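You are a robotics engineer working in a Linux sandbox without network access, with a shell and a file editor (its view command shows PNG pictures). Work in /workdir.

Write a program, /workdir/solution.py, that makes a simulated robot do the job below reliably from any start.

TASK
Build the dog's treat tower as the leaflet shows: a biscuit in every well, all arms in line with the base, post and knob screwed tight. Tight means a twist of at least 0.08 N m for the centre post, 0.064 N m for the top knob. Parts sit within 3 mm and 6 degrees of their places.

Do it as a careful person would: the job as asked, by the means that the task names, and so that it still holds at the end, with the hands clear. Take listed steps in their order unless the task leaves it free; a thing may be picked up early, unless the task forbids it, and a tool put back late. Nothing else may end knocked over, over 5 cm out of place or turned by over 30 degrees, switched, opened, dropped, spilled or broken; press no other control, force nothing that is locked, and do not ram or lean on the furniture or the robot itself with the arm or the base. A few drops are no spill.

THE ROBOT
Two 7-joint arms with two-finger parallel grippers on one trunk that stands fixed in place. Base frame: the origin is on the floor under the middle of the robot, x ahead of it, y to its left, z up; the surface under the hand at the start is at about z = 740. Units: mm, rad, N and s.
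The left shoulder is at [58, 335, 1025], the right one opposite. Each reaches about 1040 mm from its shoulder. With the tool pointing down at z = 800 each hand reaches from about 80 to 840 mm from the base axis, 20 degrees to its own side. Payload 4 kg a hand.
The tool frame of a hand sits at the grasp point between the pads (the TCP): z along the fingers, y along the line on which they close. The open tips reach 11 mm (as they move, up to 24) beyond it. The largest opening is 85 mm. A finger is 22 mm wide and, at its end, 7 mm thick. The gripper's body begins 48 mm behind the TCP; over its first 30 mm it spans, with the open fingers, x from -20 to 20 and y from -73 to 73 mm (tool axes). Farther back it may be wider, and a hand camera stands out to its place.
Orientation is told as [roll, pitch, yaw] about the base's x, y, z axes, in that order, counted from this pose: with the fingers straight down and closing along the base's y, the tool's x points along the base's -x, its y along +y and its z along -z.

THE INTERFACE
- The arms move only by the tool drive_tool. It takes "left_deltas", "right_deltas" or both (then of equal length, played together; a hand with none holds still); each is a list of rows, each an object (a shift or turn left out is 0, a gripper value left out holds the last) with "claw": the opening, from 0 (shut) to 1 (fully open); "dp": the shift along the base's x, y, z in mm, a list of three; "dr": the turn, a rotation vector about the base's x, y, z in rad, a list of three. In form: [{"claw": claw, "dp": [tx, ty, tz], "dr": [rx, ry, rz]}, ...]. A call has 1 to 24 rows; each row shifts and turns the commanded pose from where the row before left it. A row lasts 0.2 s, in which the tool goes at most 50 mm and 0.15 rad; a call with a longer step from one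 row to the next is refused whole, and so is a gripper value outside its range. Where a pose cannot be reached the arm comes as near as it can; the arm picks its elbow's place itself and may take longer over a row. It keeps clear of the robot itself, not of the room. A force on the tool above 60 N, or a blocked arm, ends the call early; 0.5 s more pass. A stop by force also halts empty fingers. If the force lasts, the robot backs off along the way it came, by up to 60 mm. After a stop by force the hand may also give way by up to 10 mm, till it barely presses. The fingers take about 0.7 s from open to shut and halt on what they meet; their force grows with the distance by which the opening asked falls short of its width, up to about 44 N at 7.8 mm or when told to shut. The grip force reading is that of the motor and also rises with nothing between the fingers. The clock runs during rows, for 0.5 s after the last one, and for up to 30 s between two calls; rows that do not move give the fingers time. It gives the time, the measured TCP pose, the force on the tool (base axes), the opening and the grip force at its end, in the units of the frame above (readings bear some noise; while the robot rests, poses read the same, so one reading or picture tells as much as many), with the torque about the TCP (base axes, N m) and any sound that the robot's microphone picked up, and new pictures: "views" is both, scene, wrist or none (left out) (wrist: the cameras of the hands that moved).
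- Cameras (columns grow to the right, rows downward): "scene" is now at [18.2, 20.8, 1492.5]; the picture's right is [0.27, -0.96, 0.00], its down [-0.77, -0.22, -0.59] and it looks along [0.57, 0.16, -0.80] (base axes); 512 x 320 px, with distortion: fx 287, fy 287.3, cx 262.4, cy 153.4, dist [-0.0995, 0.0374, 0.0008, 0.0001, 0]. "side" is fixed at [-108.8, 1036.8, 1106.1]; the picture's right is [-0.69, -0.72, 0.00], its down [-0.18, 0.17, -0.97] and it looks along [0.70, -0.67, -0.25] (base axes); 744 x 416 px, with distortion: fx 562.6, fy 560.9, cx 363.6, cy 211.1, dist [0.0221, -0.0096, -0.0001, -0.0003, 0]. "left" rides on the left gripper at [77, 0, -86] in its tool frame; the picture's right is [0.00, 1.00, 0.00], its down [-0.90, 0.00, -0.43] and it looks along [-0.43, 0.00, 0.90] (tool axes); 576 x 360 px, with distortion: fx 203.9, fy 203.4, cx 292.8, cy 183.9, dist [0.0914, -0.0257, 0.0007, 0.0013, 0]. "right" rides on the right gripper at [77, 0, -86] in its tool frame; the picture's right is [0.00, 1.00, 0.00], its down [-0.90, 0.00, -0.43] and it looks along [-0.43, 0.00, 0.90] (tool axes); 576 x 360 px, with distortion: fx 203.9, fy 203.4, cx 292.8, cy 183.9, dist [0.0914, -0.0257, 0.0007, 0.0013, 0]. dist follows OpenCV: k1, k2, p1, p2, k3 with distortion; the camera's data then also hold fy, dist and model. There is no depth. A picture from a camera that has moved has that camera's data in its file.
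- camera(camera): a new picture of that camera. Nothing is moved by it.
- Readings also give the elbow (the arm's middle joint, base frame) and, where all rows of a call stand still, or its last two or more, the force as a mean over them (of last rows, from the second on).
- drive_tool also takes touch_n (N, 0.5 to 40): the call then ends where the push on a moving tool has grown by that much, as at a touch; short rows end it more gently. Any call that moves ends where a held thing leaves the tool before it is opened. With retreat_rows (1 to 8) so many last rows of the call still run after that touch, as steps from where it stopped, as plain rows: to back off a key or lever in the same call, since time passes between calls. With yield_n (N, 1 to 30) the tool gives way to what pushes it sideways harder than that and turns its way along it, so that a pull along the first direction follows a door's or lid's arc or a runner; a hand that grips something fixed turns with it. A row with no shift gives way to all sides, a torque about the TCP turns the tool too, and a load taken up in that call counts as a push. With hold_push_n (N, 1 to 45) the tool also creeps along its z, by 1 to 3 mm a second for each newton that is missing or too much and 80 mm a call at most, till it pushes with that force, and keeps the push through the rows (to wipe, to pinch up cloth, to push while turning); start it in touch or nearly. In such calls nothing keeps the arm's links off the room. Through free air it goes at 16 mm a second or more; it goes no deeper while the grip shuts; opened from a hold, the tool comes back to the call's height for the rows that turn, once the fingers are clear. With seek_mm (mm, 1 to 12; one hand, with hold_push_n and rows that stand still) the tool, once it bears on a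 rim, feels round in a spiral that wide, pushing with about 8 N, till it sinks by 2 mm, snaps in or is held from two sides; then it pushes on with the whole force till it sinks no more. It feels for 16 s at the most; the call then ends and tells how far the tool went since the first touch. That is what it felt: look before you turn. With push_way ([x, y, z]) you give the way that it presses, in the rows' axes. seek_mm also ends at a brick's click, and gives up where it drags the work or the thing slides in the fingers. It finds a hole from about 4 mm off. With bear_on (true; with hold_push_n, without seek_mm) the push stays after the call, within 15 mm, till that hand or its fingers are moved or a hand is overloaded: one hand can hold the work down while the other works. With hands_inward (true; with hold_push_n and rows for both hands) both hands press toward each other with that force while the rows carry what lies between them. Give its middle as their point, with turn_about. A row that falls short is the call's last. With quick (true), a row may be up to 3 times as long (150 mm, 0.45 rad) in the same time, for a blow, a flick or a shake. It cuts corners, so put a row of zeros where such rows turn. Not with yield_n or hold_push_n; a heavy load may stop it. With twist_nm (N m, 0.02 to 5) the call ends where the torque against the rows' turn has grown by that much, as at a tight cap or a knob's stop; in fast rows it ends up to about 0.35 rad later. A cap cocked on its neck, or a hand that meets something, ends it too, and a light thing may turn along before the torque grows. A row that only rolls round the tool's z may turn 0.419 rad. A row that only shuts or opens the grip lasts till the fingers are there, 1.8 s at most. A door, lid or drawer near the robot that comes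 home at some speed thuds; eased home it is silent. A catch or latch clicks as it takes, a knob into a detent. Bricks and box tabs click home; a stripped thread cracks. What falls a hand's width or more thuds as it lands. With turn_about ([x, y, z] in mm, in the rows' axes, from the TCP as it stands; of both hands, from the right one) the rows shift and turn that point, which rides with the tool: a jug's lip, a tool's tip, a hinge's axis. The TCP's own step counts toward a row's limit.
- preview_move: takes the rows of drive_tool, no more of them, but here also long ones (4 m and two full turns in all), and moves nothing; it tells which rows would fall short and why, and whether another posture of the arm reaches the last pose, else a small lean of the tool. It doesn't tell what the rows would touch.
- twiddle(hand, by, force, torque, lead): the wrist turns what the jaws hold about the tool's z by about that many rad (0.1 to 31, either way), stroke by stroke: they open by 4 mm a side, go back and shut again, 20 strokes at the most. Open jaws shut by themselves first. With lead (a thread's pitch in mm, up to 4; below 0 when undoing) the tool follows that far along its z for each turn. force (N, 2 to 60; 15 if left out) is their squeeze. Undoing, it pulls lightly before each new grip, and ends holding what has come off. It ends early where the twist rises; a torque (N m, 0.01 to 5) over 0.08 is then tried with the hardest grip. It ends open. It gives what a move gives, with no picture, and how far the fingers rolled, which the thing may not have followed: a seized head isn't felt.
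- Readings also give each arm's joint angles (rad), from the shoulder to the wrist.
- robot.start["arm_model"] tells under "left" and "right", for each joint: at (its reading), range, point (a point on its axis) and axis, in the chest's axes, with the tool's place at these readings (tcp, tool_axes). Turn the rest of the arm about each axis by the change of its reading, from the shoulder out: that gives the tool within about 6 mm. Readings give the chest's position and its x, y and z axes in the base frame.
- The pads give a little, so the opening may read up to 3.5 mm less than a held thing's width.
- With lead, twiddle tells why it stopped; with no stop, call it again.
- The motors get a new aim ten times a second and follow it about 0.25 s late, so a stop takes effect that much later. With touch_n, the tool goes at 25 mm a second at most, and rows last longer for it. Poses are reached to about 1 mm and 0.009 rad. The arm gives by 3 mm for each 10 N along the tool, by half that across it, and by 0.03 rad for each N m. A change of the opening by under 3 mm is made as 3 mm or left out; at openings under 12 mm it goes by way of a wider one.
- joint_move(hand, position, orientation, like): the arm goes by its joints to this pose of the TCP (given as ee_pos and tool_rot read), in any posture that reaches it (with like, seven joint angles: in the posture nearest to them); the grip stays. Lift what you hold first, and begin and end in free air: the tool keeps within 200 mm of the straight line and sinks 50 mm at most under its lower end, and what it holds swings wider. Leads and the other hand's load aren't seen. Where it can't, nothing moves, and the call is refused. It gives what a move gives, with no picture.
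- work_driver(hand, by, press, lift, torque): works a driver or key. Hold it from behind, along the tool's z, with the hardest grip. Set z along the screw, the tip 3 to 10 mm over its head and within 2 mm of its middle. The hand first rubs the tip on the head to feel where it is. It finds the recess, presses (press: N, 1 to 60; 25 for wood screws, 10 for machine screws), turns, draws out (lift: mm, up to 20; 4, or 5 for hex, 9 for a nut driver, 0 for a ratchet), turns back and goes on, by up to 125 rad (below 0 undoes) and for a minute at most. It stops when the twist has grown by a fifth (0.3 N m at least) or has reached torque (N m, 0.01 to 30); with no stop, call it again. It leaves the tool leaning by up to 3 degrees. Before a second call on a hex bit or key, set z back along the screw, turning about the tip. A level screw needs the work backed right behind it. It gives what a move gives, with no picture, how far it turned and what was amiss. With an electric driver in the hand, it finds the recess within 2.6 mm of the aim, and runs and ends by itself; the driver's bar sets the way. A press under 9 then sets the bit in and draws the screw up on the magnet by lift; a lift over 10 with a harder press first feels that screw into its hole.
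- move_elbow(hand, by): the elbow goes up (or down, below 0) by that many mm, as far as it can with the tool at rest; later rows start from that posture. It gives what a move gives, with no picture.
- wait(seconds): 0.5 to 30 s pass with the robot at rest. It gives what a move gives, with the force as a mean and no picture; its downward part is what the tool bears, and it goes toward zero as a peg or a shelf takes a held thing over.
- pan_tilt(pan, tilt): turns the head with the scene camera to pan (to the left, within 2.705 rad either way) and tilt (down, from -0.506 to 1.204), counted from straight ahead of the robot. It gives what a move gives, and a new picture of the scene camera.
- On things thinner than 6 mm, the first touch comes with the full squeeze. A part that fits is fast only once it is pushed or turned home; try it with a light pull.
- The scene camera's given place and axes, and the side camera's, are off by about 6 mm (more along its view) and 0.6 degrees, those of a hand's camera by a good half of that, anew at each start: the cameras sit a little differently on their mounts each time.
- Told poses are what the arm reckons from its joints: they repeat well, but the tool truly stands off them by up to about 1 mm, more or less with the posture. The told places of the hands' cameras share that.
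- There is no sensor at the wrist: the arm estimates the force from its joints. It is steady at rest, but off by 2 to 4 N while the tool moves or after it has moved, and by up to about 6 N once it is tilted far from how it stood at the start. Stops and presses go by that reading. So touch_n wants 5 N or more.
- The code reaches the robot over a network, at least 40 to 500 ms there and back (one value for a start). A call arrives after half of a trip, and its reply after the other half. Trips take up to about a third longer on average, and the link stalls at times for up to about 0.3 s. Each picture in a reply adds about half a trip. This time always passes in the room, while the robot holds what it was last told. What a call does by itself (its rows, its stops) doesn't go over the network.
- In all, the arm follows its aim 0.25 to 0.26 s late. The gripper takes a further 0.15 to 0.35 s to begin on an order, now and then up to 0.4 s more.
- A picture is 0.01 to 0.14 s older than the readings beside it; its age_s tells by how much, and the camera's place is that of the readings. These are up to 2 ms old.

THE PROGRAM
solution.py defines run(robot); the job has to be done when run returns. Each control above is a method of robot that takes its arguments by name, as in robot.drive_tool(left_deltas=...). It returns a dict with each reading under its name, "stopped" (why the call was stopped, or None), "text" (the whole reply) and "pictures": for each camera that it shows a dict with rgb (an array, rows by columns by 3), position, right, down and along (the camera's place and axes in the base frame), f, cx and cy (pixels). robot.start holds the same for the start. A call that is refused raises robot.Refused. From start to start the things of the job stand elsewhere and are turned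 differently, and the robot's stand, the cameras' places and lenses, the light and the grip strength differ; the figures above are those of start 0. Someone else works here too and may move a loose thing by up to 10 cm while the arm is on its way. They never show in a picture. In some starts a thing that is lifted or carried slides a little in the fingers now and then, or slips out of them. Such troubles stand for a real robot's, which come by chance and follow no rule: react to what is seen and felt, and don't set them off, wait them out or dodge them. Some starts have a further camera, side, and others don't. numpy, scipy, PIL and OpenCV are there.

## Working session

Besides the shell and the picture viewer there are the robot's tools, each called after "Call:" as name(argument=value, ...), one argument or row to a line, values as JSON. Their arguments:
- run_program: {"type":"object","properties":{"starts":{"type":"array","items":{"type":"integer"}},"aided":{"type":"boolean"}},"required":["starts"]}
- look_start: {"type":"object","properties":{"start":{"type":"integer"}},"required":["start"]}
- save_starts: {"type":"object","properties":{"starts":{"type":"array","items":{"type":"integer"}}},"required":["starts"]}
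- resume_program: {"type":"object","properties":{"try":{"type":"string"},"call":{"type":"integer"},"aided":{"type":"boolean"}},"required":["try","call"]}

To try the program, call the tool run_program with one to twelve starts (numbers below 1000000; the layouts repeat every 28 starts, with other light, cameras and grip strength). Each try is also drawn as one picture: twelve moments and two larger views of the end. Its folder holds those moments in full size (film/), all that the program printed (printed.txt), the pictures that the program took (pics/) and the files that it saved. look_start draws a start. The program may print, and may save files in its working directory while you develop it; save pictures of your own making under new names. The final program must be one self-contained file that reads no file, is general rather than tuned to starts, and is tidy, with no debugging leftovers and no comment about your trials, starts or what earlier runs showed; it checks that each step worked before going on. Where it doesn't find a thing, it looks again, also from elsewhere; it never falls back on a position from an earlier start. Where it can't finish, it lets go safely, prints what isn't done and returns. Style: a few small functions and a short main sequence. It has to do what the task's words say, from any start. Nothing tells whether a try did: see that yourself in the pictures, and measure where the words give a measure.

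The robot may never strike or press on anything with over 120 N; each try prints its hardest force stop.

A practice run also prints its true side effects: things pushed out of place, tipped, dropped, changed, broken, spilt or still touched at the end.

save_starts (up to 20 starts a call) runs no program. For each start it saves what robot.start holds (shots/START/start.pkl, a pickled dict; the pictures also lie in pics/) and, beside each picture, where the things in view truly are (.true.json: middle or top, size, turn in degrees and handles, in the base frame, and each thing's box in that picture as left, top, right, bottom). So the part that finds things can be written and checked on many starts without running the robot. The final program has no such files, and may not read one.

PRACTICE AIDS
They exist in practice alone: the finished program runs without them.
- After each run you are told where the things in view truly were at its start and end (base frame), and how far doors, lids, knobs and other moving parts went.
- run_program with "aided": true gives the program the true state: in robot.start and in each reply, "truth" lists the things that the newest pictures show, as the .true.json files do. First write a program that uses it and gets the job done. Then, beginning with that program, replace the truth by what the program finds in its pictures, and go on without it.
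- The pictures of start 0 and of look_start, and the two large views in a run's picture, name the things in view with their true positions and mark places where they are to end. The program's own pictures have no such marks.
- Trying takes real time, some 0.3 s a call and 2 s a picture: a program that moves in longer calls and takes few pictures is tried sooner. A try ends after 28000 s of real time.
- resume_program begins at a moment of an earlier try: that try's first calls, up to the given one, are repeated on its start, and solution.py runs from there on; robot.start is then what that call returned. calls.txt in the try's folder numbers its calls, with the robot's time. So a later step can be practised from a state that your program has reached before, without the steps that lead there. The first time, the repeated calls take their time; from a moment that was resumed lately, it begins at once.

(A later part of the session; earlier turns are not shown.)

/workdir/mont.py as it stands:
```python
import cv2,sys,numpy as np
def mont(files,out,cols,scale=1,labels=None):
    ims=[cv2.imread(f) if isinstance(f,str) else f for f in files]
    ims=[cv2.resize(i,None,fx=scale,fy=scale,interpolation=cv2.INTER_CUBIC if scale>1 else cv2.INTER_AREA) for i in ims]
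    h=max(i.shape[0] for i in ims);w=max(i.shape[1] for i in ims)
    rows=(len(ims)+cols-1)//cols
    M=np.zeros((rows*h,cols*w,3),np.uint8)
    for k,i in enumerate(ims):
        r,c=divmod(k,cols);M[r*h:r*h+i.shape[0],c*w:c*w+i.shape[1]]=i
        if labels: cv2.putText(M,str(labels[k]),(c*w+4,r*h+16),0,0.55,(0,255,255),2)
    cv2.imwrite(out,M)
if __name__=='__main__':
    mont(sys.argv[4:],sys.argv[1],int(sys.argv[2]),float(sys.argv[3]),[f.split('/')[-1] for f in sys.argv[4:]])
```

View /workdir/v/a.png

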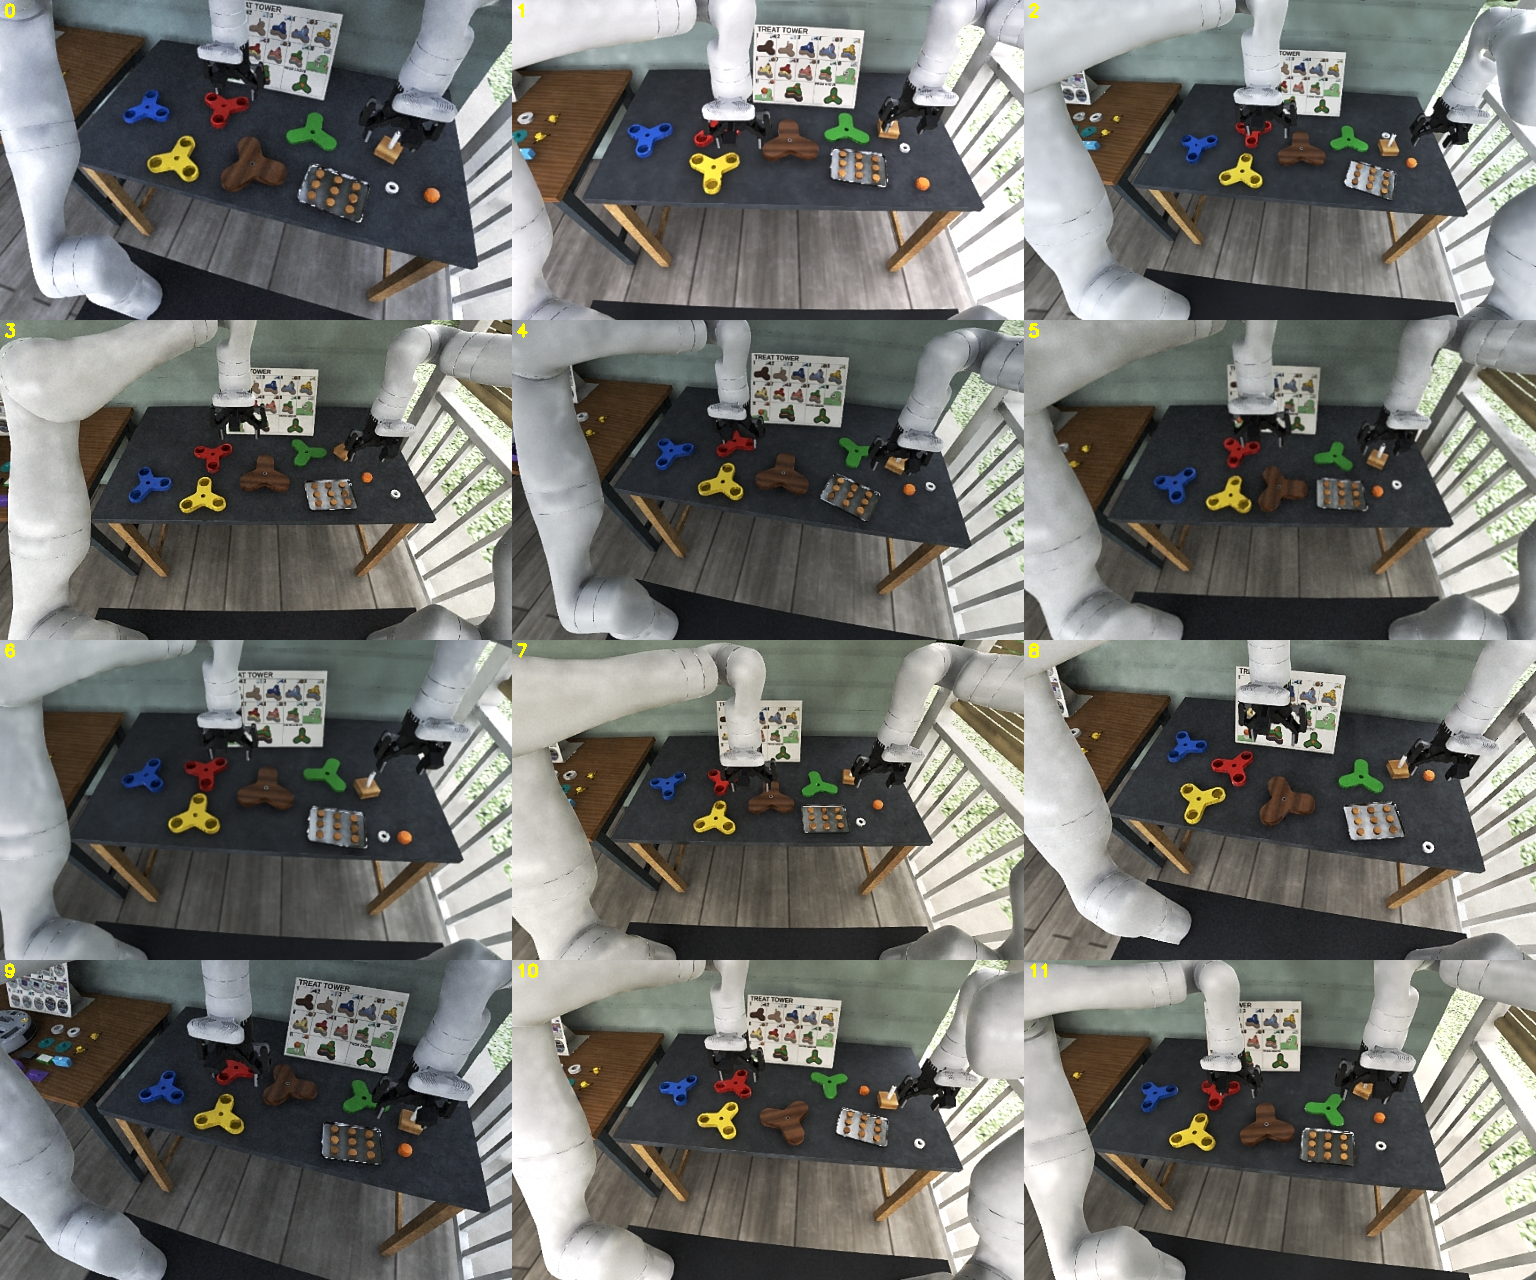

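View /workdir/v/b.png

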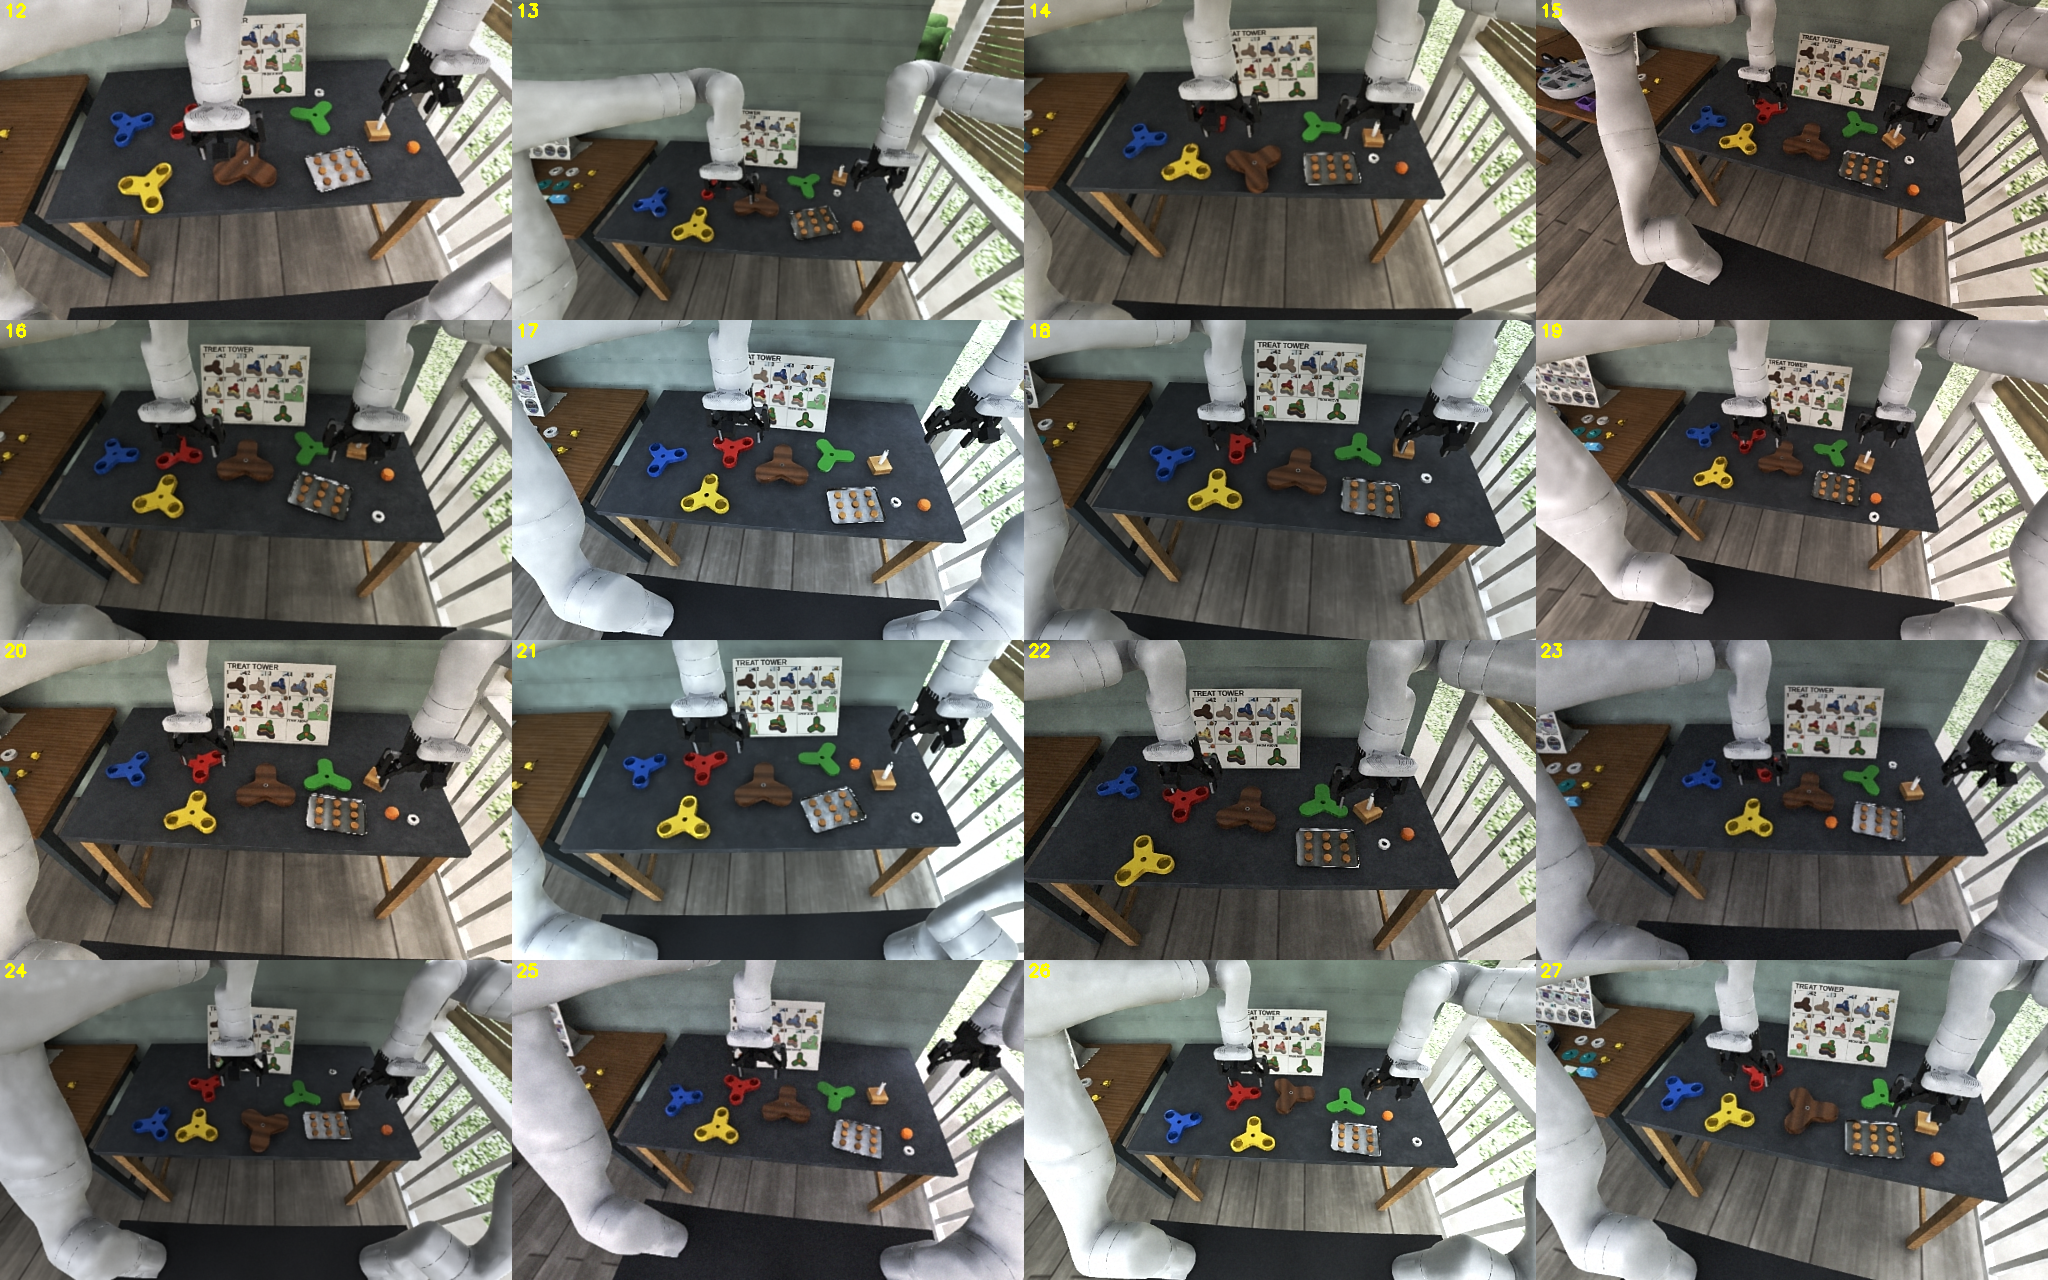

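View /workdir/v/c.png

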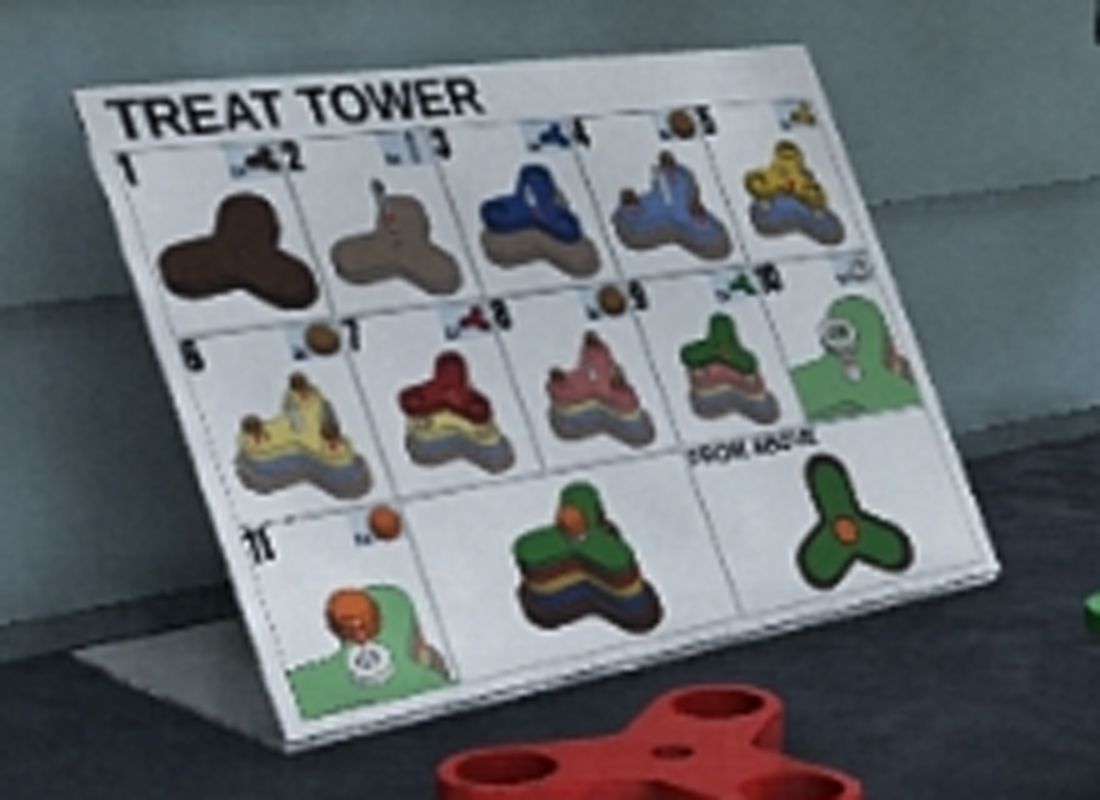

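```bash
cd /workdir; python3 -c "
from mont import *
import json,pickle,glob,os
ims=[]
for i in range(28):
    d=pickle.load(open(f'shots/{i}/start.pkl','rb'))
    T={}
    B={}
    for f in glob.glob(f'shots/{i}/pics/*.true.json'):
        for t in json.load(open(f))['things']:
            if t['name']=='round biscuit': B[tuple(t['centre'])]=t
            else: T[t['name']]=t
    print(i,[k for k in ('scene','side','left','right') if k in d], d['left_ee_pos'],d['right_ee_pos'],d['chest position'],d['head pan, tilt'],len(B), np.round(np.mean(list(B),0)))
    print('    ',' | '.join(f\"{k.split()[0] if k.split()[0]!='centre' else 'post'} {int(t['centre'][0])},{int(t['centre'][1])},{int(t['centre'][2])} y{int(t['yaw'])}\" for k,t in sorted(T.items())))
    if i<3 or i==9: print([(k,t['size'],t['foot_top_z']) for k,t in T.items()], list(B.values())[0])
"

```

```text
0 [] [528.8, 233.0, 1006.8] [441.3, -128.5, 1042.5] [0.3, -0.0, 1024.9] [0.274, 0.935] 9 [473. -68. 750.]
     blue 617,642,750 y49 | post 672,-221,795 y-112 | green 697,33,746 y-88 | puzzle 486,168,755 y175 | red 716,376,750 y-26 | spacer 533,-236,745 y-46 | yellow 466,422,750 y-90
[('puzzle base', [197.0, 180.0, 30.0], [740.0, 770.0]), ('blue tier', [168.0, 153.0, 20.0], [740.0, 760.0]), ('yellow tier', [168.0, 153.0, 20.0], [740.0, 760.0]), ('red tier', [168.0, 153.0, 20.0], [740.0, 760.0]), ('green cover', [168.0, 153.0, 12.0], [740.0, 752.0]), ('spacer ring', [36.0, 36.0, 10.0], [740.0, 750.0]), ('centre post', [16.0, 16.0, 102.0], [744.0, 846.0])] {'name': 'round biscuit', 'centre': [441.0, -7.0, 750.0], 'size': [26.0, 26.0, 13.0], 'yaw': -98.0, 'tilt': 0, 'foot_top_z': [744.0, 757.0], 'box': [106, 59, 133, 81]}
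1 [] [451.8, 86.8, 1028.4] [537.7, -323.0, 1000.6] [0.0, -0.2, 1024.9] [0.026, 0.874] 9 [ 604. -277.  750.]
     blue 730,468,750 y-146 | post 782,-421,795 y-98 | green 792,-261,746 y-95 | puzzle 716,-42,755 y-87 | red 761,219,750 y173 | spacer 695,-464,745 y-146 | yellow 564,210,750 y94
[('puzzle base', [197.0, 180.0, 30.0], [740.0, 770.0]), ('blue tier', [168.0, 153.0, 20.0], [740.0, 760.0]), ('yellow tier', [168.0, 153.0, 20.0], [740.0, 760.0]), ('red tier', [168.0, 153.0, 20.0], [740.0, 760.0]), ('green cover', [168.0, 153.0, 12.0], [740.0, 752.0]), ('spacer ring', [36.0, 36.0, 10.0], [740.0, 750.0]), ('centre post', [16.0, 16.0, 102.0], [744.0, 846.0])] {'name': 'round biscuit', 'centre': [574.0, -215.0, 750.0], 'size': [26.0, 26.0, 13.0], 'yaw': -99.0, 'tilt': 0, 'foot_top_z': [744.0, 757.0], 'box': [126, 188, 145, 202]}
2 [] [448.3, 101.0, 1087.4] [514.7, -356.9, 1026.8] [-0.2, 0.0, 1024.8] [0.101, 0.866] 9 [ 574. -268.  750.]
     blue 656,470,750 y94 | post 744,-366,795 y-85 | green 795,-194,746 y-89 | puzzle 705,16,755 y-84 | red 792,258,750 y-24 | spacer 827,-373,745 y-46 | yellow 568,239,750 y-91
[('puzzle base', [197.0, 180.0, 30.0], [740.0, 770.0]), ('blue tier', [168.0, 153.0, 20.0], [740.0, 760.0]), ('yellow tier', [168.0, 153.0, 20.0], [740.0, 760.0]), ('red tier', [168.0, 153.0, 20.0], [740.0, 760.0]), ('green cover', [168.0, 153.0, 12.0], [740.0, 752.0]), ('spacer ring', [36.0, 36.0, 10.0], [740.0, 750.0]), ('centre post', [16.0, 16.0, 102.0], [744.0, 846.0])] {'name': 'round biscuit', 'centre': [552.0, -203.0, 750.0], 'size': [26.0, 26.0, 13.0], 'yaw': -107.0, 'tilt': 0, 'foot_top_z': [744.0, 757.0], 'box': [146, 169, 161, 182]}
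3 [] [541.1, 51.3, 1065.7] [505.0, -311.6, 1018.5] [0.1, -0.2, 1024.8] [-0.005, 0.852] 9 [ 568. -278.  750.]
     blue 599,450,750 y61 | post 799,-385,795 y-55 | green 799,-227,746 y-179 | puzzle 672,-25,755 y-92 | red 780,217,750 y-23 | spacer 569,-544,745 y-117 | yellow 567,211,750 y-86
4 [] [534.7, 211.8, 992.7] [500.6, -211.6, 1004.5] [0.0, -0.0, 1025.0] [0.185, 0.88] 9 [ 580. -160.  750.]
     blue 677,585,750 y-36 | post 770,-350,795 y-115 | green 798,-185,746 y74 | puzzle 643,93,755 y-89 | red 785,333,750 y-61 | spacer 681,-472,745 y164 | yellow 566,308,750 y-89
5 [] [454.9, 66.0, 1087.9] [478.7, -257.5, 1039.6] [0.1, 0.1, 1024.6] [0.009, 0.895] 9 [ 531. -207.  750.]
     blue 567,468,750 y-8 | post 709,-391,795 y-122 | green 743,-212,746 y-109 | puzzle 545,14,755 y177 | red 739,223,750 y78 | spacer 579,-444,745 y148 | yellow 527,214,750 y-95
6 [] [531.0, 114.9, 1024.0] [460.2, -289.5, 1074.5] [0.0, 0.1, 1024.8] [0.047, 0.894] 9 [ 504. -218.  750.]
     blue 680,502,750 y22 | post 675,-346,795 y-75 | green 741,-191,746 y4 | puzzle 658,23,755 y-92 | red 730,276,750 y-18 | spacer 476,-370,745 y-179 | yellow 531,256,750 y-88
7 [] [453.3, 76.9, 1052.4] [471.4, -270.1, 1053.4] [0.3, 0.1, 1024.5] [0.026, 0.845] 9 [ 566. -195.  750.]
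     blue 764,516,750 y-129 | post 805,-351,795 y-100 | green 771,-185,746 y-80 | puzzle 681,31,755 y-88 | red 767,263,750 y86 | spacer 548,-343,745 y-77 | yellow 569,252,750 y-93
8 [] [445.5, 112.1, 1097.3] [466.7, -277.9, 1026.0] [0.1, 0.0, 1024.9] [0.169, 0.949] 9 [ 478. -213.  750.]
     blue 696,568,750 y67 | post 725,-317,795 y-74 | green 679,-170,746 y-91 | puzzle 500,82,755 y180 | red 645,312,750 y-120 | spacer 407,-389,745 y-138 | yellow 443,401,750 y90
9 [] [413.9, 199.8, 1092.5] [435.6, -148.8, 1054.8] [-0.1, 0.1, 1024.6] [0.291, 0.892] 9 [ 568. -108.  750.]
     blue 592,590,750 y43 | post 704,-295,795 y-96 | green 786,-127,746 y-70 | puzzle 743,126,755 y179 | red 783,343,750 y-174 | spacer 846,-281,745 y104 | yellow 566,330,750 y-83
[('puzzle base', [197.0, 180.0, 30.0], [740.0, 770.0]), ('blue tier', [168.0, 153.0, 20.0], [740.0, 760.0]), ('yellow tier', [168.0, 153.0, 20.0], [740.0, 760.0]), ('red tier', [168.0, 153.0, 20.0], [740.0, 760.0]), ('green cover', [168.0, 153.0, 12.0], [740.0, 752.0]), ('spacer ring', [36.0, 36.0, 10.0], [740.0, 750.0]), ('centre post', [16.0, 16.0, 102.0], [744.0, 846.0])] {'name': 'round biscuit', 'centre': [521.0, -57.0, 750.0], 'size': [26.0, 26.0, 13.0], 'yaw': -83.0, 'tilt': 0, 'foot_top_z': [744.0, 757.0], 'box': [170, 167, 185, 179]}
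10 [] [519.8, 157.7, 1037.1] [500.1, -348.2, 999.7] [0.0, -0.1, 1024.7] [0.089, 0.89] 9 [ 603. -274.  750.]
     blue 729,516,750 y-4 | post 747,-395,795 y-91 | green 821,-156,746 y91 | puzzle 582,9,755 y114 | red 795,253,750 y-102 | spacer 547,-482,745 y-108 | yellow 577,288,750 y7
11 [] [503.7, 206.8, 1001.7] [444.3, -118.7, 1086.1] [0.1, 0.1, 1024.7] [0.112, 0.867] 9 [520. -75. 750.]
     blue 696,645,750 y-152 | post 820,-225,795 y-118 | green 696,-58,746 y1 | puzzle 591,157,755 y-76 | red 739,402,750 y-27 | spacer 543,-266,745 y129 | yellow 528,412,750 y-89
12 [] [374.0, 41.0, 1055.7] [429.4, -334.1, 1094.2] [0.2, -0.2, 1024.8] [-0.072, 0.911] 9 [ 524. -281.  750.]
     blue 770,421,750 y-159 | post 668,-455,795 y-90 | green 749,-253,746 y104 | puzzle 542,0,755 y142 | red 775,200,750 y-83 | spacer 896,-293,745 y69 | yellow 500,336,750 y-7
13 [] [435.9, 146.2, 1058.8] [485.8, -244.8, 1074.0] [0.1, -0.2, 1025.0] [0.077, 0.641] 9 [ 598. -119.  750.]
     blue 662,603,750 y-100 | post 867,-269,795 y-108 | green 809,-96,746 y102 | puzzle 703,130,755 y-90 | red 793,363,750 y-47 | spacer 772,-244,745 y-101 | yellow 555,368,750 y-89
14 [] [436.5, 143.6, 1089.4] [434.3, -152.9, 1092.8] [0.0, -0.1, 1024.8] [0.021, 0.866] 9 [ 607. -135.  750.]
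     blue 741,592,750 y-54 | post 752,-308,795 y-92 | green 815,-117,746 y176 | puzzle 618,118,755 y-138 | red 858,308,750 y98 | spacer 657,-296,745 y101 | yellow 626,373,750 y-86
15 [] [551.7, 299.6, 993.5] [525.1, -140.2, 1022.4] [0.1, 0.2, 1024.7] [0.302, 0.922] 9 [566. -81. 750.]
     blue 633,667,750 y-51 | post 758,-185,795 y-127 | green 798,-36,746 y178 | puzzle 639,169,755 y-88 | red 776,424,750 y-30 | spacer 668,-258,745 y-145 | yellow 571,450,750 y-90
16 [] [422.1, 182.5, 1069.1] [430.6, -163.0, 1058.8] [-0.0, -0.0, 1024.8] [0.052, 0.888] 9 [ 545. -146.  750.]
     blue 699,622,750 y-56 | post 756,-298,795 y-102 | green 761,-143,746 y-178 | puzzle 683,111,755 y-90 | red 726,373,750 y-73 | spacer 472,-322,745 y-11 | yellow 520,373,750 y-95
17 [] [443.0, 122.8, 1067.3] [458.1, -385.3, 1085.5] [0.2, 0.0, 1024.9] [0.072, 0.942] 9 [ 460. -246.  750.]
     blue 616,484,750 y-161 | post 644,-360,795 y-77 | green 685,-192,746 y-179 | puzzle 616,21,755 y-89 | red 688,245,750 y-28 | spacer 483,-396,745 y-131 | yellow 464,278,750 y-89
18 [] [515.4, 171.9, 1002.5] [483.0, -249.8, 1068.4] [-0.2, -0.1, 1024.7] [0.098, 0.878] 9 [ 579. -218.  750.]
     blue 680,497,750 y-27 | post 810,-358,795 y-99 | green 806,-193,746 y-99 | puzzle 668,22,755 y-94 | red 782,269,750 y-23 | spacer 680,-419,745 y-145 | yellow 542,264,750 y159
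19 [] [424.2, 176.9, 1079.2] [523.1, -148.1, 1034.3] [-0.0, 0.1, 1024.9] [0.162, 0.922] 9 [532. -69. 750.]
     blue 744,625,750 y1 | post 674,-185,795 y-107 | green 736,-26,746 y-6 | puzzle 653,180,755 y-90 | red 755,393,750 y-23 | spacer 423,-218,745 y-149 | yellow 531,448,750 y-87
20 [] [518.8, 160.7, 1031.5] [457.4, -293.4, 1036.5] [0.0, -0.1, 1024.8] [0.04, 0.866] 9 [ 583. -211.  750.]
     blue 740,520,750 y131 | post 737,-374,795 y-126 | green 762,-194,746 y-89 | puzzle 695,22,755 y-88 | red 800,282,750 y-23 | spacer 572,-463,745 y-174 | yellow 575,251,750 y-94
21 [] [446.6, 108.4, 1080.1] [430.8, -331.2, 1089.2] [-0.0, 0.1, 1025.0] [-0.021, 0.948] 9 [ 490. -212.  750.]
     blue 694,496,750 y-24 | post 606,-415,795 y-90 | green 724,-190,746 y-2 | puzzle 597,19,755 y-91 | red 705,261,750 y-28 | spacer 450,-494,745 y-82 | yellow 469,274,750 y-92
22 [] [501.1, 210.2, 1032.4] [429.5, -165.2, 1067.7] [-0.0, 0.1, 1024.8] [0.002, 0.803] 9 [ 529. -133.  750.]
     blue 812,615,750 y-96 | post 673,-287,795 y-60 | green 731,-138,746 y-91 | puzzle 682,121,755 y-95 | red 723,369,750 y-27 | spacer 544,-319,745 y-21 | yellow 466,400,750 y172
23 [] [448.5, 102.8, 1042.8] [430.7, -405.5, 1071.5] [-0.0, -0.1, 1024.7] [0.026, 0.88] 9 [ 528. -290.  750.]
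     blue 725,424,750 y27 | post 670,-449,795 y-82 | green 743,-254,746 y-10 | puzzle 660,-34,755 y-94 | red 801,190,750 y-8 | spacer 829,-411,745 y-101 | yellow 532,179,750 y-91
24 [] [454.5, 67.1, 1080.3] [447.8, -308.6, 1043.6] [0.1, 0.1, 1024.9] [0.016, 0.909] 9 [ 549. -259.  750.]
     blue 535,475,750 y11 | post 677,-380,795 y-87 | green 732,-163,746 y-84 | puzzle 510,9,755 y79 | red 745,268,750 y105 | spacer 879,-343,745 y-142 | yellow 540,273,750 y-87
25 [] [447.7, 102.5, 1069.7] [497.5, -406.7, 1084.6] [0.1, 0.1, 1024.9] [0.098, 0.942] 9 [ 471. -260.  750.]
     blue 572,488,750 y75 | post 689,-366,795 y-82 | green 690,-198,746 y-158 | puzzle 606,26,755 y-90 | red 686,253,750 y-34 | spacer 433,-449,745 y-127 | yellow 475,284,750 y-89
26 [] [518.2, 162.8, 1021.7] [483.8, -247.8, 1018.0] [0.2, 0.0, 1024.9] [0.059, 0.909] 9 [ 506. -233.  750.]
     blue 548,476,750 y-153 | post 822,-364,795 y-85 | green 704,-214,746 y-95 | puzzle 720,13,755 y-173 | red 720,246,750 y-171 | spacer 499,-480,745 y86 | yellow 482,183,750 y35
27 [] [481.3, 252.7, 1025.7] [436.4, -145.6, 1049.8] [0.2, 0.0, 1024.6] [0.25, 0.874] 9 [ 578. -105.  750.]
     blue 602,631,750 y83 | post 682,-282,795 y-94 | green 797,-122,746 y-78 | puzzle 639,114,755 y-173 | red 793,373,750 y-25 | spacer 823,-269,745 y-7 | yellow 558,380,750 y174
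```

```bash
cd /workdir; python3 -c "
from mont import *
mont([f'shots/{i}/pics/000_side.png' for i in range(28)],'v/a.png',4,0.7,list(range(28)))
"; ls shots/*/pics/000_side.png | wc -l
```

```text
28
```

View /workdir/v/a.png

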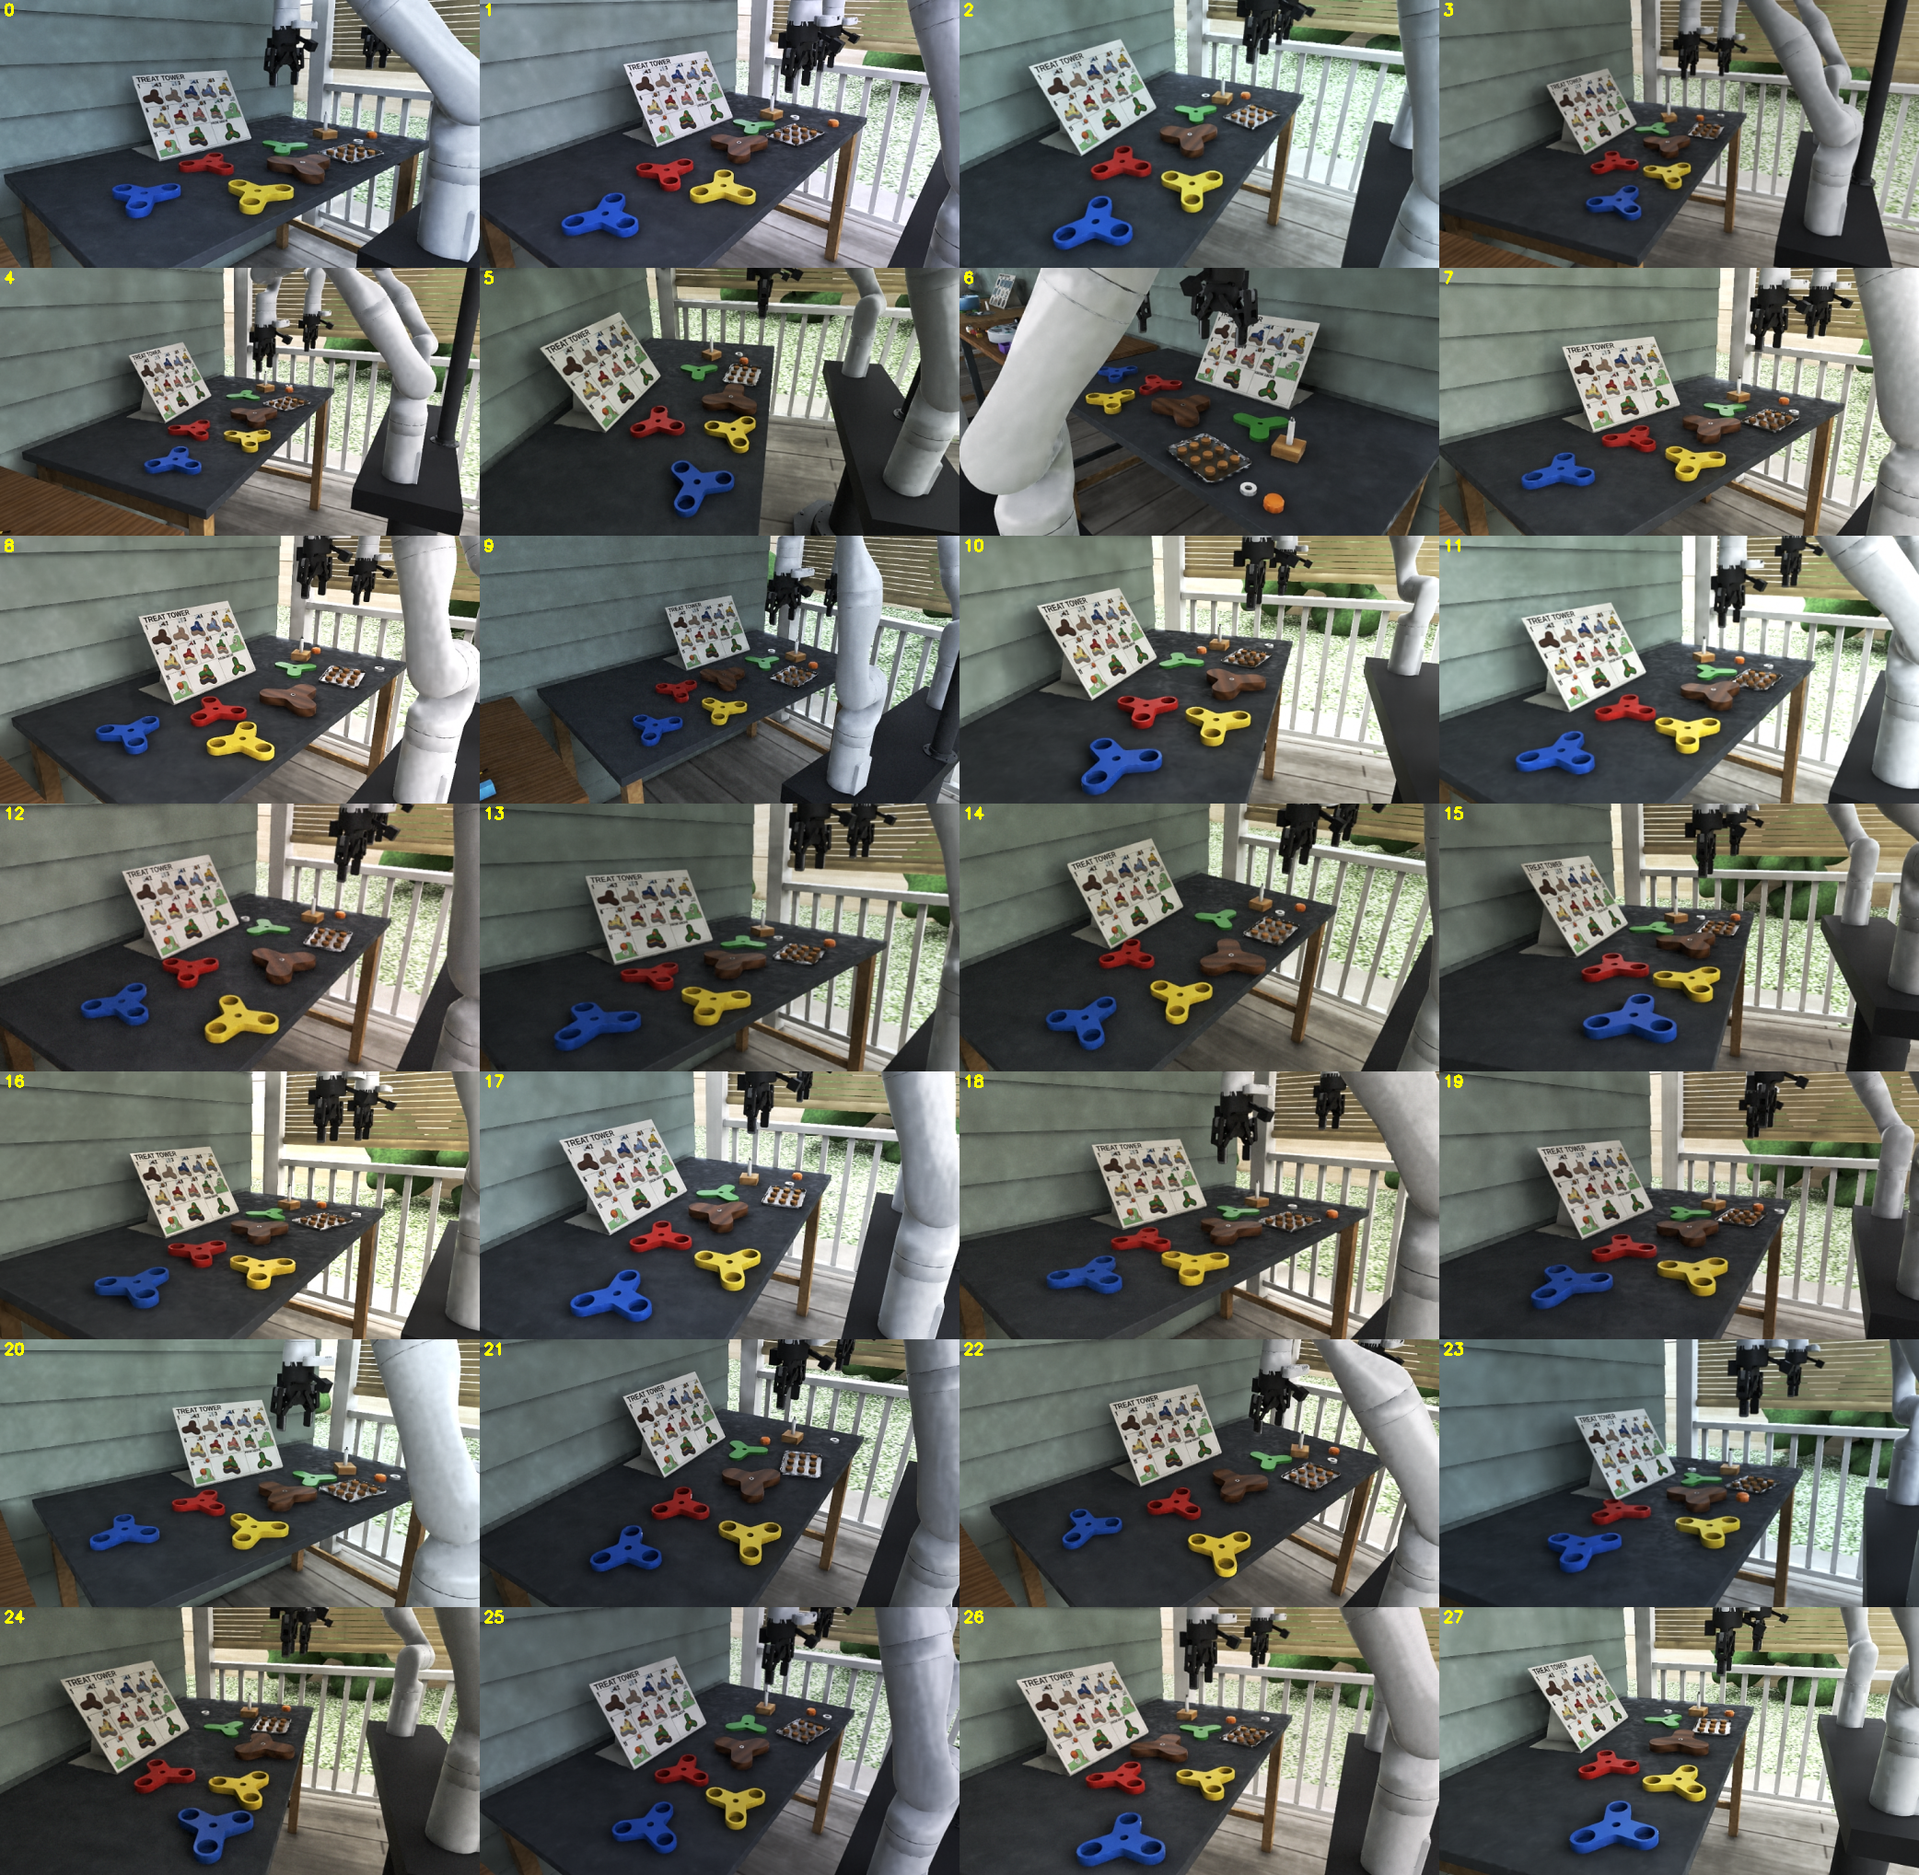

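```bash
cd /workdir; mkdir -p dev; cat > dev/core0.py <<'E'
import numpy as np, cv2, pickle
from scipy.spatial.transform import Rotation as Rot
R0=np.diag([-1.,1.,-1.])
def rot(yaw=0,pitch=0,roll=0): return Rot.from_euler('xyz',[roll,pitch,yaw]).as_matrix()@R0
class Arm:
    def __init__(s,robot,name,st):
        s.robot=robot;s.name=name;s.st=st
    @property
    def p(s): return np.array(s.st[s.name+'_ee_pos'],float)
    @property
    def R(s): return Rot.from_euler('xyz',s.st[s.name+'_tool_rot']).as_matrix()@R0
    def info(s):
        n=s.name;t=s.st
        return f"{n} t={t['clock']} p={t[n+'_ee_pos']} r={t[n+'_tool_rot']} F={t[n+'_wrist_force']} T={t[n+'_wrist_torque']} w={t[n+'_grip_width']} g={t[n+'_grip_force']} q={t[n+'_joint angles']} stop={t['stopped']}"
    def drive(s,rows,**k):
        r=s.robot.drive_tool(**{s.name+'_deltas':rows},**k); s.st.update(r); return r
    def go(s,p,R=None,claw=None,step=45,**k):
        dp=np.array(p,float)-s.p
        dr=Rot.from_matrix(R@s.R.T).as_rotvec() if R is not None else np.zeros(3)
        n=int(max(1,np.ceil(np.linalg.norm(dp)/step),np.ceil(np.linalg.norm(dr)/0.14)))
        rows=[{'dp':(dp/n).tolist(),'dr':(dr/n).tolist()} for i in range(n)]
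        if claw is not None: rows[0]['claw']=claw
        for i in range(0,n,24): r=s.drive(rows[i:i+24],**k)
        return r
    def shot(s,tag=None):
        r=s.robot.camera(camera=s.name)
        return r['pictures'][s.name]
    def lookat(s,target,dist,R):
        cam=np.array(target)-dist*(R@np.array([-.4307,0,.9025]))
        return s.go(cam-R@np.array([77,0,-86.]),R)
E
cat dev/core0.py > solution.py; cat >> solution.py <<'E'
def run(robot):
    st=dict(robot.start); L=Arm(robot,'left',st); Rr=Arm(robot,'right',st)
    print(list(st.keys())); print(st['truth'])
    # leaflet
    L.go([600,300,1000],rot(0,-0.6)); print(L.info()); r=robot.camera(camera='left'); print(r.keys(), r['text'], r.get('truth'))
    L.go([760,240,920],rot(0,-0.6)); print(L.info()); L.shot()
    L.go([800,160,900],rot(0,-0.6)); print(L.info()); L.shot()
    L.go([600,300,1000],rot(0)); print(L.info())
    L.go([466,422,800],rot(0)); print(L.info()); L.shot()
    L.go([520,422,820],rot(0,0.445)); print(L.info()); L.shot()
    L.go([500,168,820],rot(0)); print(L.info()); L.shot()
    L.go([486,168,790],rot(0)); print(L.info()); L.shot()
    L.go([500,350,1000],rot(0)); print(L.info())
    Rr.go([672,-221,880],rot(0)); print(Rr.info()); Rr.shot()
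    Rr.go([620,-221,880],rot(0,-0.6)); print(Rr.info()); Rr.shot()
    Rr.go([630,-221,810],rot(0,-0.9)); print(Rr.info()); Rr.shot()
    Rr.go([533,-280,850],rot(0)); print(Rr.info()); Rr.shot()
    Rr.go([533,-236,780],rot(0)); print(Rr.info()); Rr.shot()
    Rr.go([533,-236,820],rot(0))
    Rr.go([533,-350,820],rot(0)); print(Rr.info()); Rr.shot()
    Rr.go([490,-350,800],rot(0,-0.7)); print(Rr.info()); Rr.shot()
    Rr.go([473,-68,830],rot(0)); print(Rr.info()); Rr.shot()
    Rr.go([473,-68,790],rot(0)); print(Rr.info()); Rr.shot()
    Rr.go([473,-68,900],rot(0))
E
```

```text
(no output)
```

Call:
run_program(
  starts=[0],
  aided=true,
)

```text
start 0: the program ran to its end; ended at 45 s after 36 calls; force stops 0; side effects: none; picture: runs/003_start0/film.png
truly, at the start (base frame, mm): puzzle base middle [486.0, 168.0, 755.0], turned 175.0 degrees; blue tier middle [617.0, 642.0, 750.0], turned 49.0 degrees; round biscuit middle [441.0, -7.0, 750.0], turned -98.0 degrees; round biscuit middle [433.0, -62.0, 750.0], turned -81.0 degrees; round biscuit middle [425.0, -118.0, 750.0], turned -64.0 degrees; yellow tier middle [466.0, 422.0, 750.0], turned -90.0 degrees; round biscuit middle [481.0, -13.0, 750.0], turned -58.0 degrees; round biscuit middle [473.0, -68.0, 750.0], turned -41.0 degrees; round biscuit middle [464.0, -123.0, 750.0], turned -24.0 degrees; red tier middle [716.0, 376.0, 750.0], turned -26.0 degrees; round biscuit middle [520.0, -18.0, 750.0], turned -18.0 degrees; round biscuit middle [512.0, -74.0, 750.0], turned -1.0 degrees; round biscuit middle [504.0, -129.0, 750.0], turned 16.0 degrees; green cover middle [697.0, 33.0, 746.0], turned -88.0 degrees; spacer ring middle [533.0, -236.0, 745.0], turned -46.0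 degrees; centre post middle [672.0, -221.0, 795.0], turned -112.0 degrees
truly, at the end (base frame, mm): puzzle base middle [486.0, 168.0, 755.0], turned 175.0 degrees; blue tier middle [617.0, 642.0, 750.0], turned 49.0 degrees; round biscuit middle [441.0, -7.0, 750.0], turned -98.0 degrees; round biscuit middle [433.0, -62.0, 750.0], turned -81.0 degrees; round biscuit middle [425.0, -118.0, 750.0], turned -64.0 degrees; yellow tier middle [512.0, 497.0, 750.0], turned -90.0 degrees; round biscuit middle [481.0, -13.0, 750.0], turned -58.0 degrees; round biscuit middle [473.0, -68.0, 750.0], turned -41.0 degrees; round biscuit middle [464.0, -123.0, 750.0], turned -24.0 degrees; red tier middle [716.0, 376.0, 750.0], turned -26.0 degrees; round biscuit middle [520.0, -18.0, 750.0], turned -18.0 degrees; round biscuit middle [512.0, -74.0, 750.0], turned -1.0 degrees; round biscuit middle [504.0, -129.0, 750.0], turned 16.0 degrees; green cover middle [697.0, 33.0, 746.0], turned -88.0 degrees; spacer ring middle [533.0, -236.0, 745.0], turned -46.0 degrees; centre post middle [672.0, -221.0, 795.0], turned -112.0 degrees
553] stop=None
left t=10.4 p=[467.2, 422.6, 800.3] r=[0.004, 0.005, 0.0] F=[0.2, -0.2, -0.5] T=[0.04, 0.1, 0.11] w=85.1 g=0.1 q=[-0.89, 0.956, -1.112, 1.904, 1.044, 1.019, 2.429] stop=None
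left t=13.0 p=[519.3, 422.6, 819.4] r=[-0.002, 0.449, 0.002] F=[0.4, -1.3, 0.8] T=[0.25, 0.07, -0.01] w=85.1 g=0.3 q=[-0.572, 1.173, -1.009, 1.199, 0.789, 1.662, 2.752] stop=None
left t=15.2 p=[500.0, 168.1, 820.1] r=[0.003, 0.0, 0.002] F=[-0.7, -0.9, -0.3] T=[0.04, 0.02, 0.2] w=85.1 g=0.1 q=[-0.239, 0.937, -1.042, 1.716, 0.923, 1.065, 2.016] stop=None
left t=16.4 p=[486.3, 167.3, 789.6] r=[0.002, 0.002, -0.006] F=[-0.1, -0.1, 0.7] T=[0.0, 0.1, 0.04] w=85.1 g=0.0 q=[-0.23, 0.974, -1.014, 1.782, 0.991, 0.997, 1.946] stop=None
left t=19.6 p=[500.9, 349.7, 1000.6] r=[-0.003, 0.0, 0.0] F=[0.0, 0.4, -0.6] T=[-0.32, -0.14, -0.08] w=85.1 g=0.1 q=[-0.787, 0.719, -1.344, 1.543, 0.7, 1.442, 2.548] stop=None
right t=21.7 p=[673.0, -220.9, 879.6] r=[0.0, 0.004, 0.002] F=[0.4, 0.4, -0.2] T=[-0.19, 0.14, -0.11] w=85.1 g=0.0 q=[-0.044, 0.951, -0.541, 0.998, 0.449, 1.299, 2.721] stop=None
right t=24.2 p=[618.9, -220.7, 880.9] r=[0.005, -0.604, -0.005] F=[-0.3, -0.3, 1.0] T=[-0.07, 0.06, 0.06] w=85.1 g=0.0 q=[0.349, 0.525, 0.105, 1.979, 1.082, 0.113, 1.815] stop=None
right t=26.8 p=[630.3, -221.3, 810.2] r=[-0.003, -0.895, 0.001] F=[-0.2, -0.2, 1.2] T=[0.04, 0.18, 0.18] w=85.1 g=0.0 q=[1.023, 1.129, 1.065, 2.224, 0.461, -0.812, 1.892] stop=None
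right t=30.8 p=[533.2, -280.8, 850.0] r=[0.002, -0.003, 0.0] F=[1.9, 1.3, 0.6] T=[-0.26, 0.49, 0.05] w=85.1 g=0.1 q=[-0.387, 0.771, -0.81, 1.672, 0.651, 0.984, 2.487] stop=None
right t=32.2 p=[533.4, -235.3, 779.0] r=[-0.002, -0.002, 0.0] F=[0.4, -1.0, 0.7] T=[0.26, 0.36, 0.06] w=85.1 g=0.1 q=[-0.232, 0.887, -0.71, 1.7, 0.744, 0.845, 2.327] stop=None
right t=34.9 p=[533.1, -350.9, 819.4] r=[0.002, 0.004, 0.0] F=[-0.6, 1.6, 1.4] T=[-0.32, 0.07, -0.04] w=85.1 g=0.1 q=[-0.52, 0.82, -0.784, 1.7, 0.7, 0.929, 2.597] stop=None
right t=39.1 p=[491.8, -350.0, 800.8] r=[0.0, -0.693, -0.002] F=[-0.1, 0.5, -0.1] T=[-0.05, -0.02, -0.07] w=85.1 g=0.0 q=[-0.888, 1.494, -1.51, 2.529, 2.269, 1.539, 1.456] stop=None
right t=41.7 p=[470.6, -67.7, 829.7] r=[0.002, -0.007, 0.002] F=[0.3, 0.9, 1.0] T=[-0.27, 0.12, 0.03] w=85.1 g=0.2 q=[-0.099, 1.346, -1.614, 1.648, 1.349, 1.593, 1.587] stop=None
right t=43.0 p=[472.8, -67.6, 790.3] r=[0.001, 0.0, 0.002] F=[0.6, 0.6, 0.3] T=[-0.06, 0.07, -0.11] w=85.1 g=0.1 q=[-0.098, 1.408, -1.567, 1.662, 1.41, 1.553, 1.581] stop=None
```

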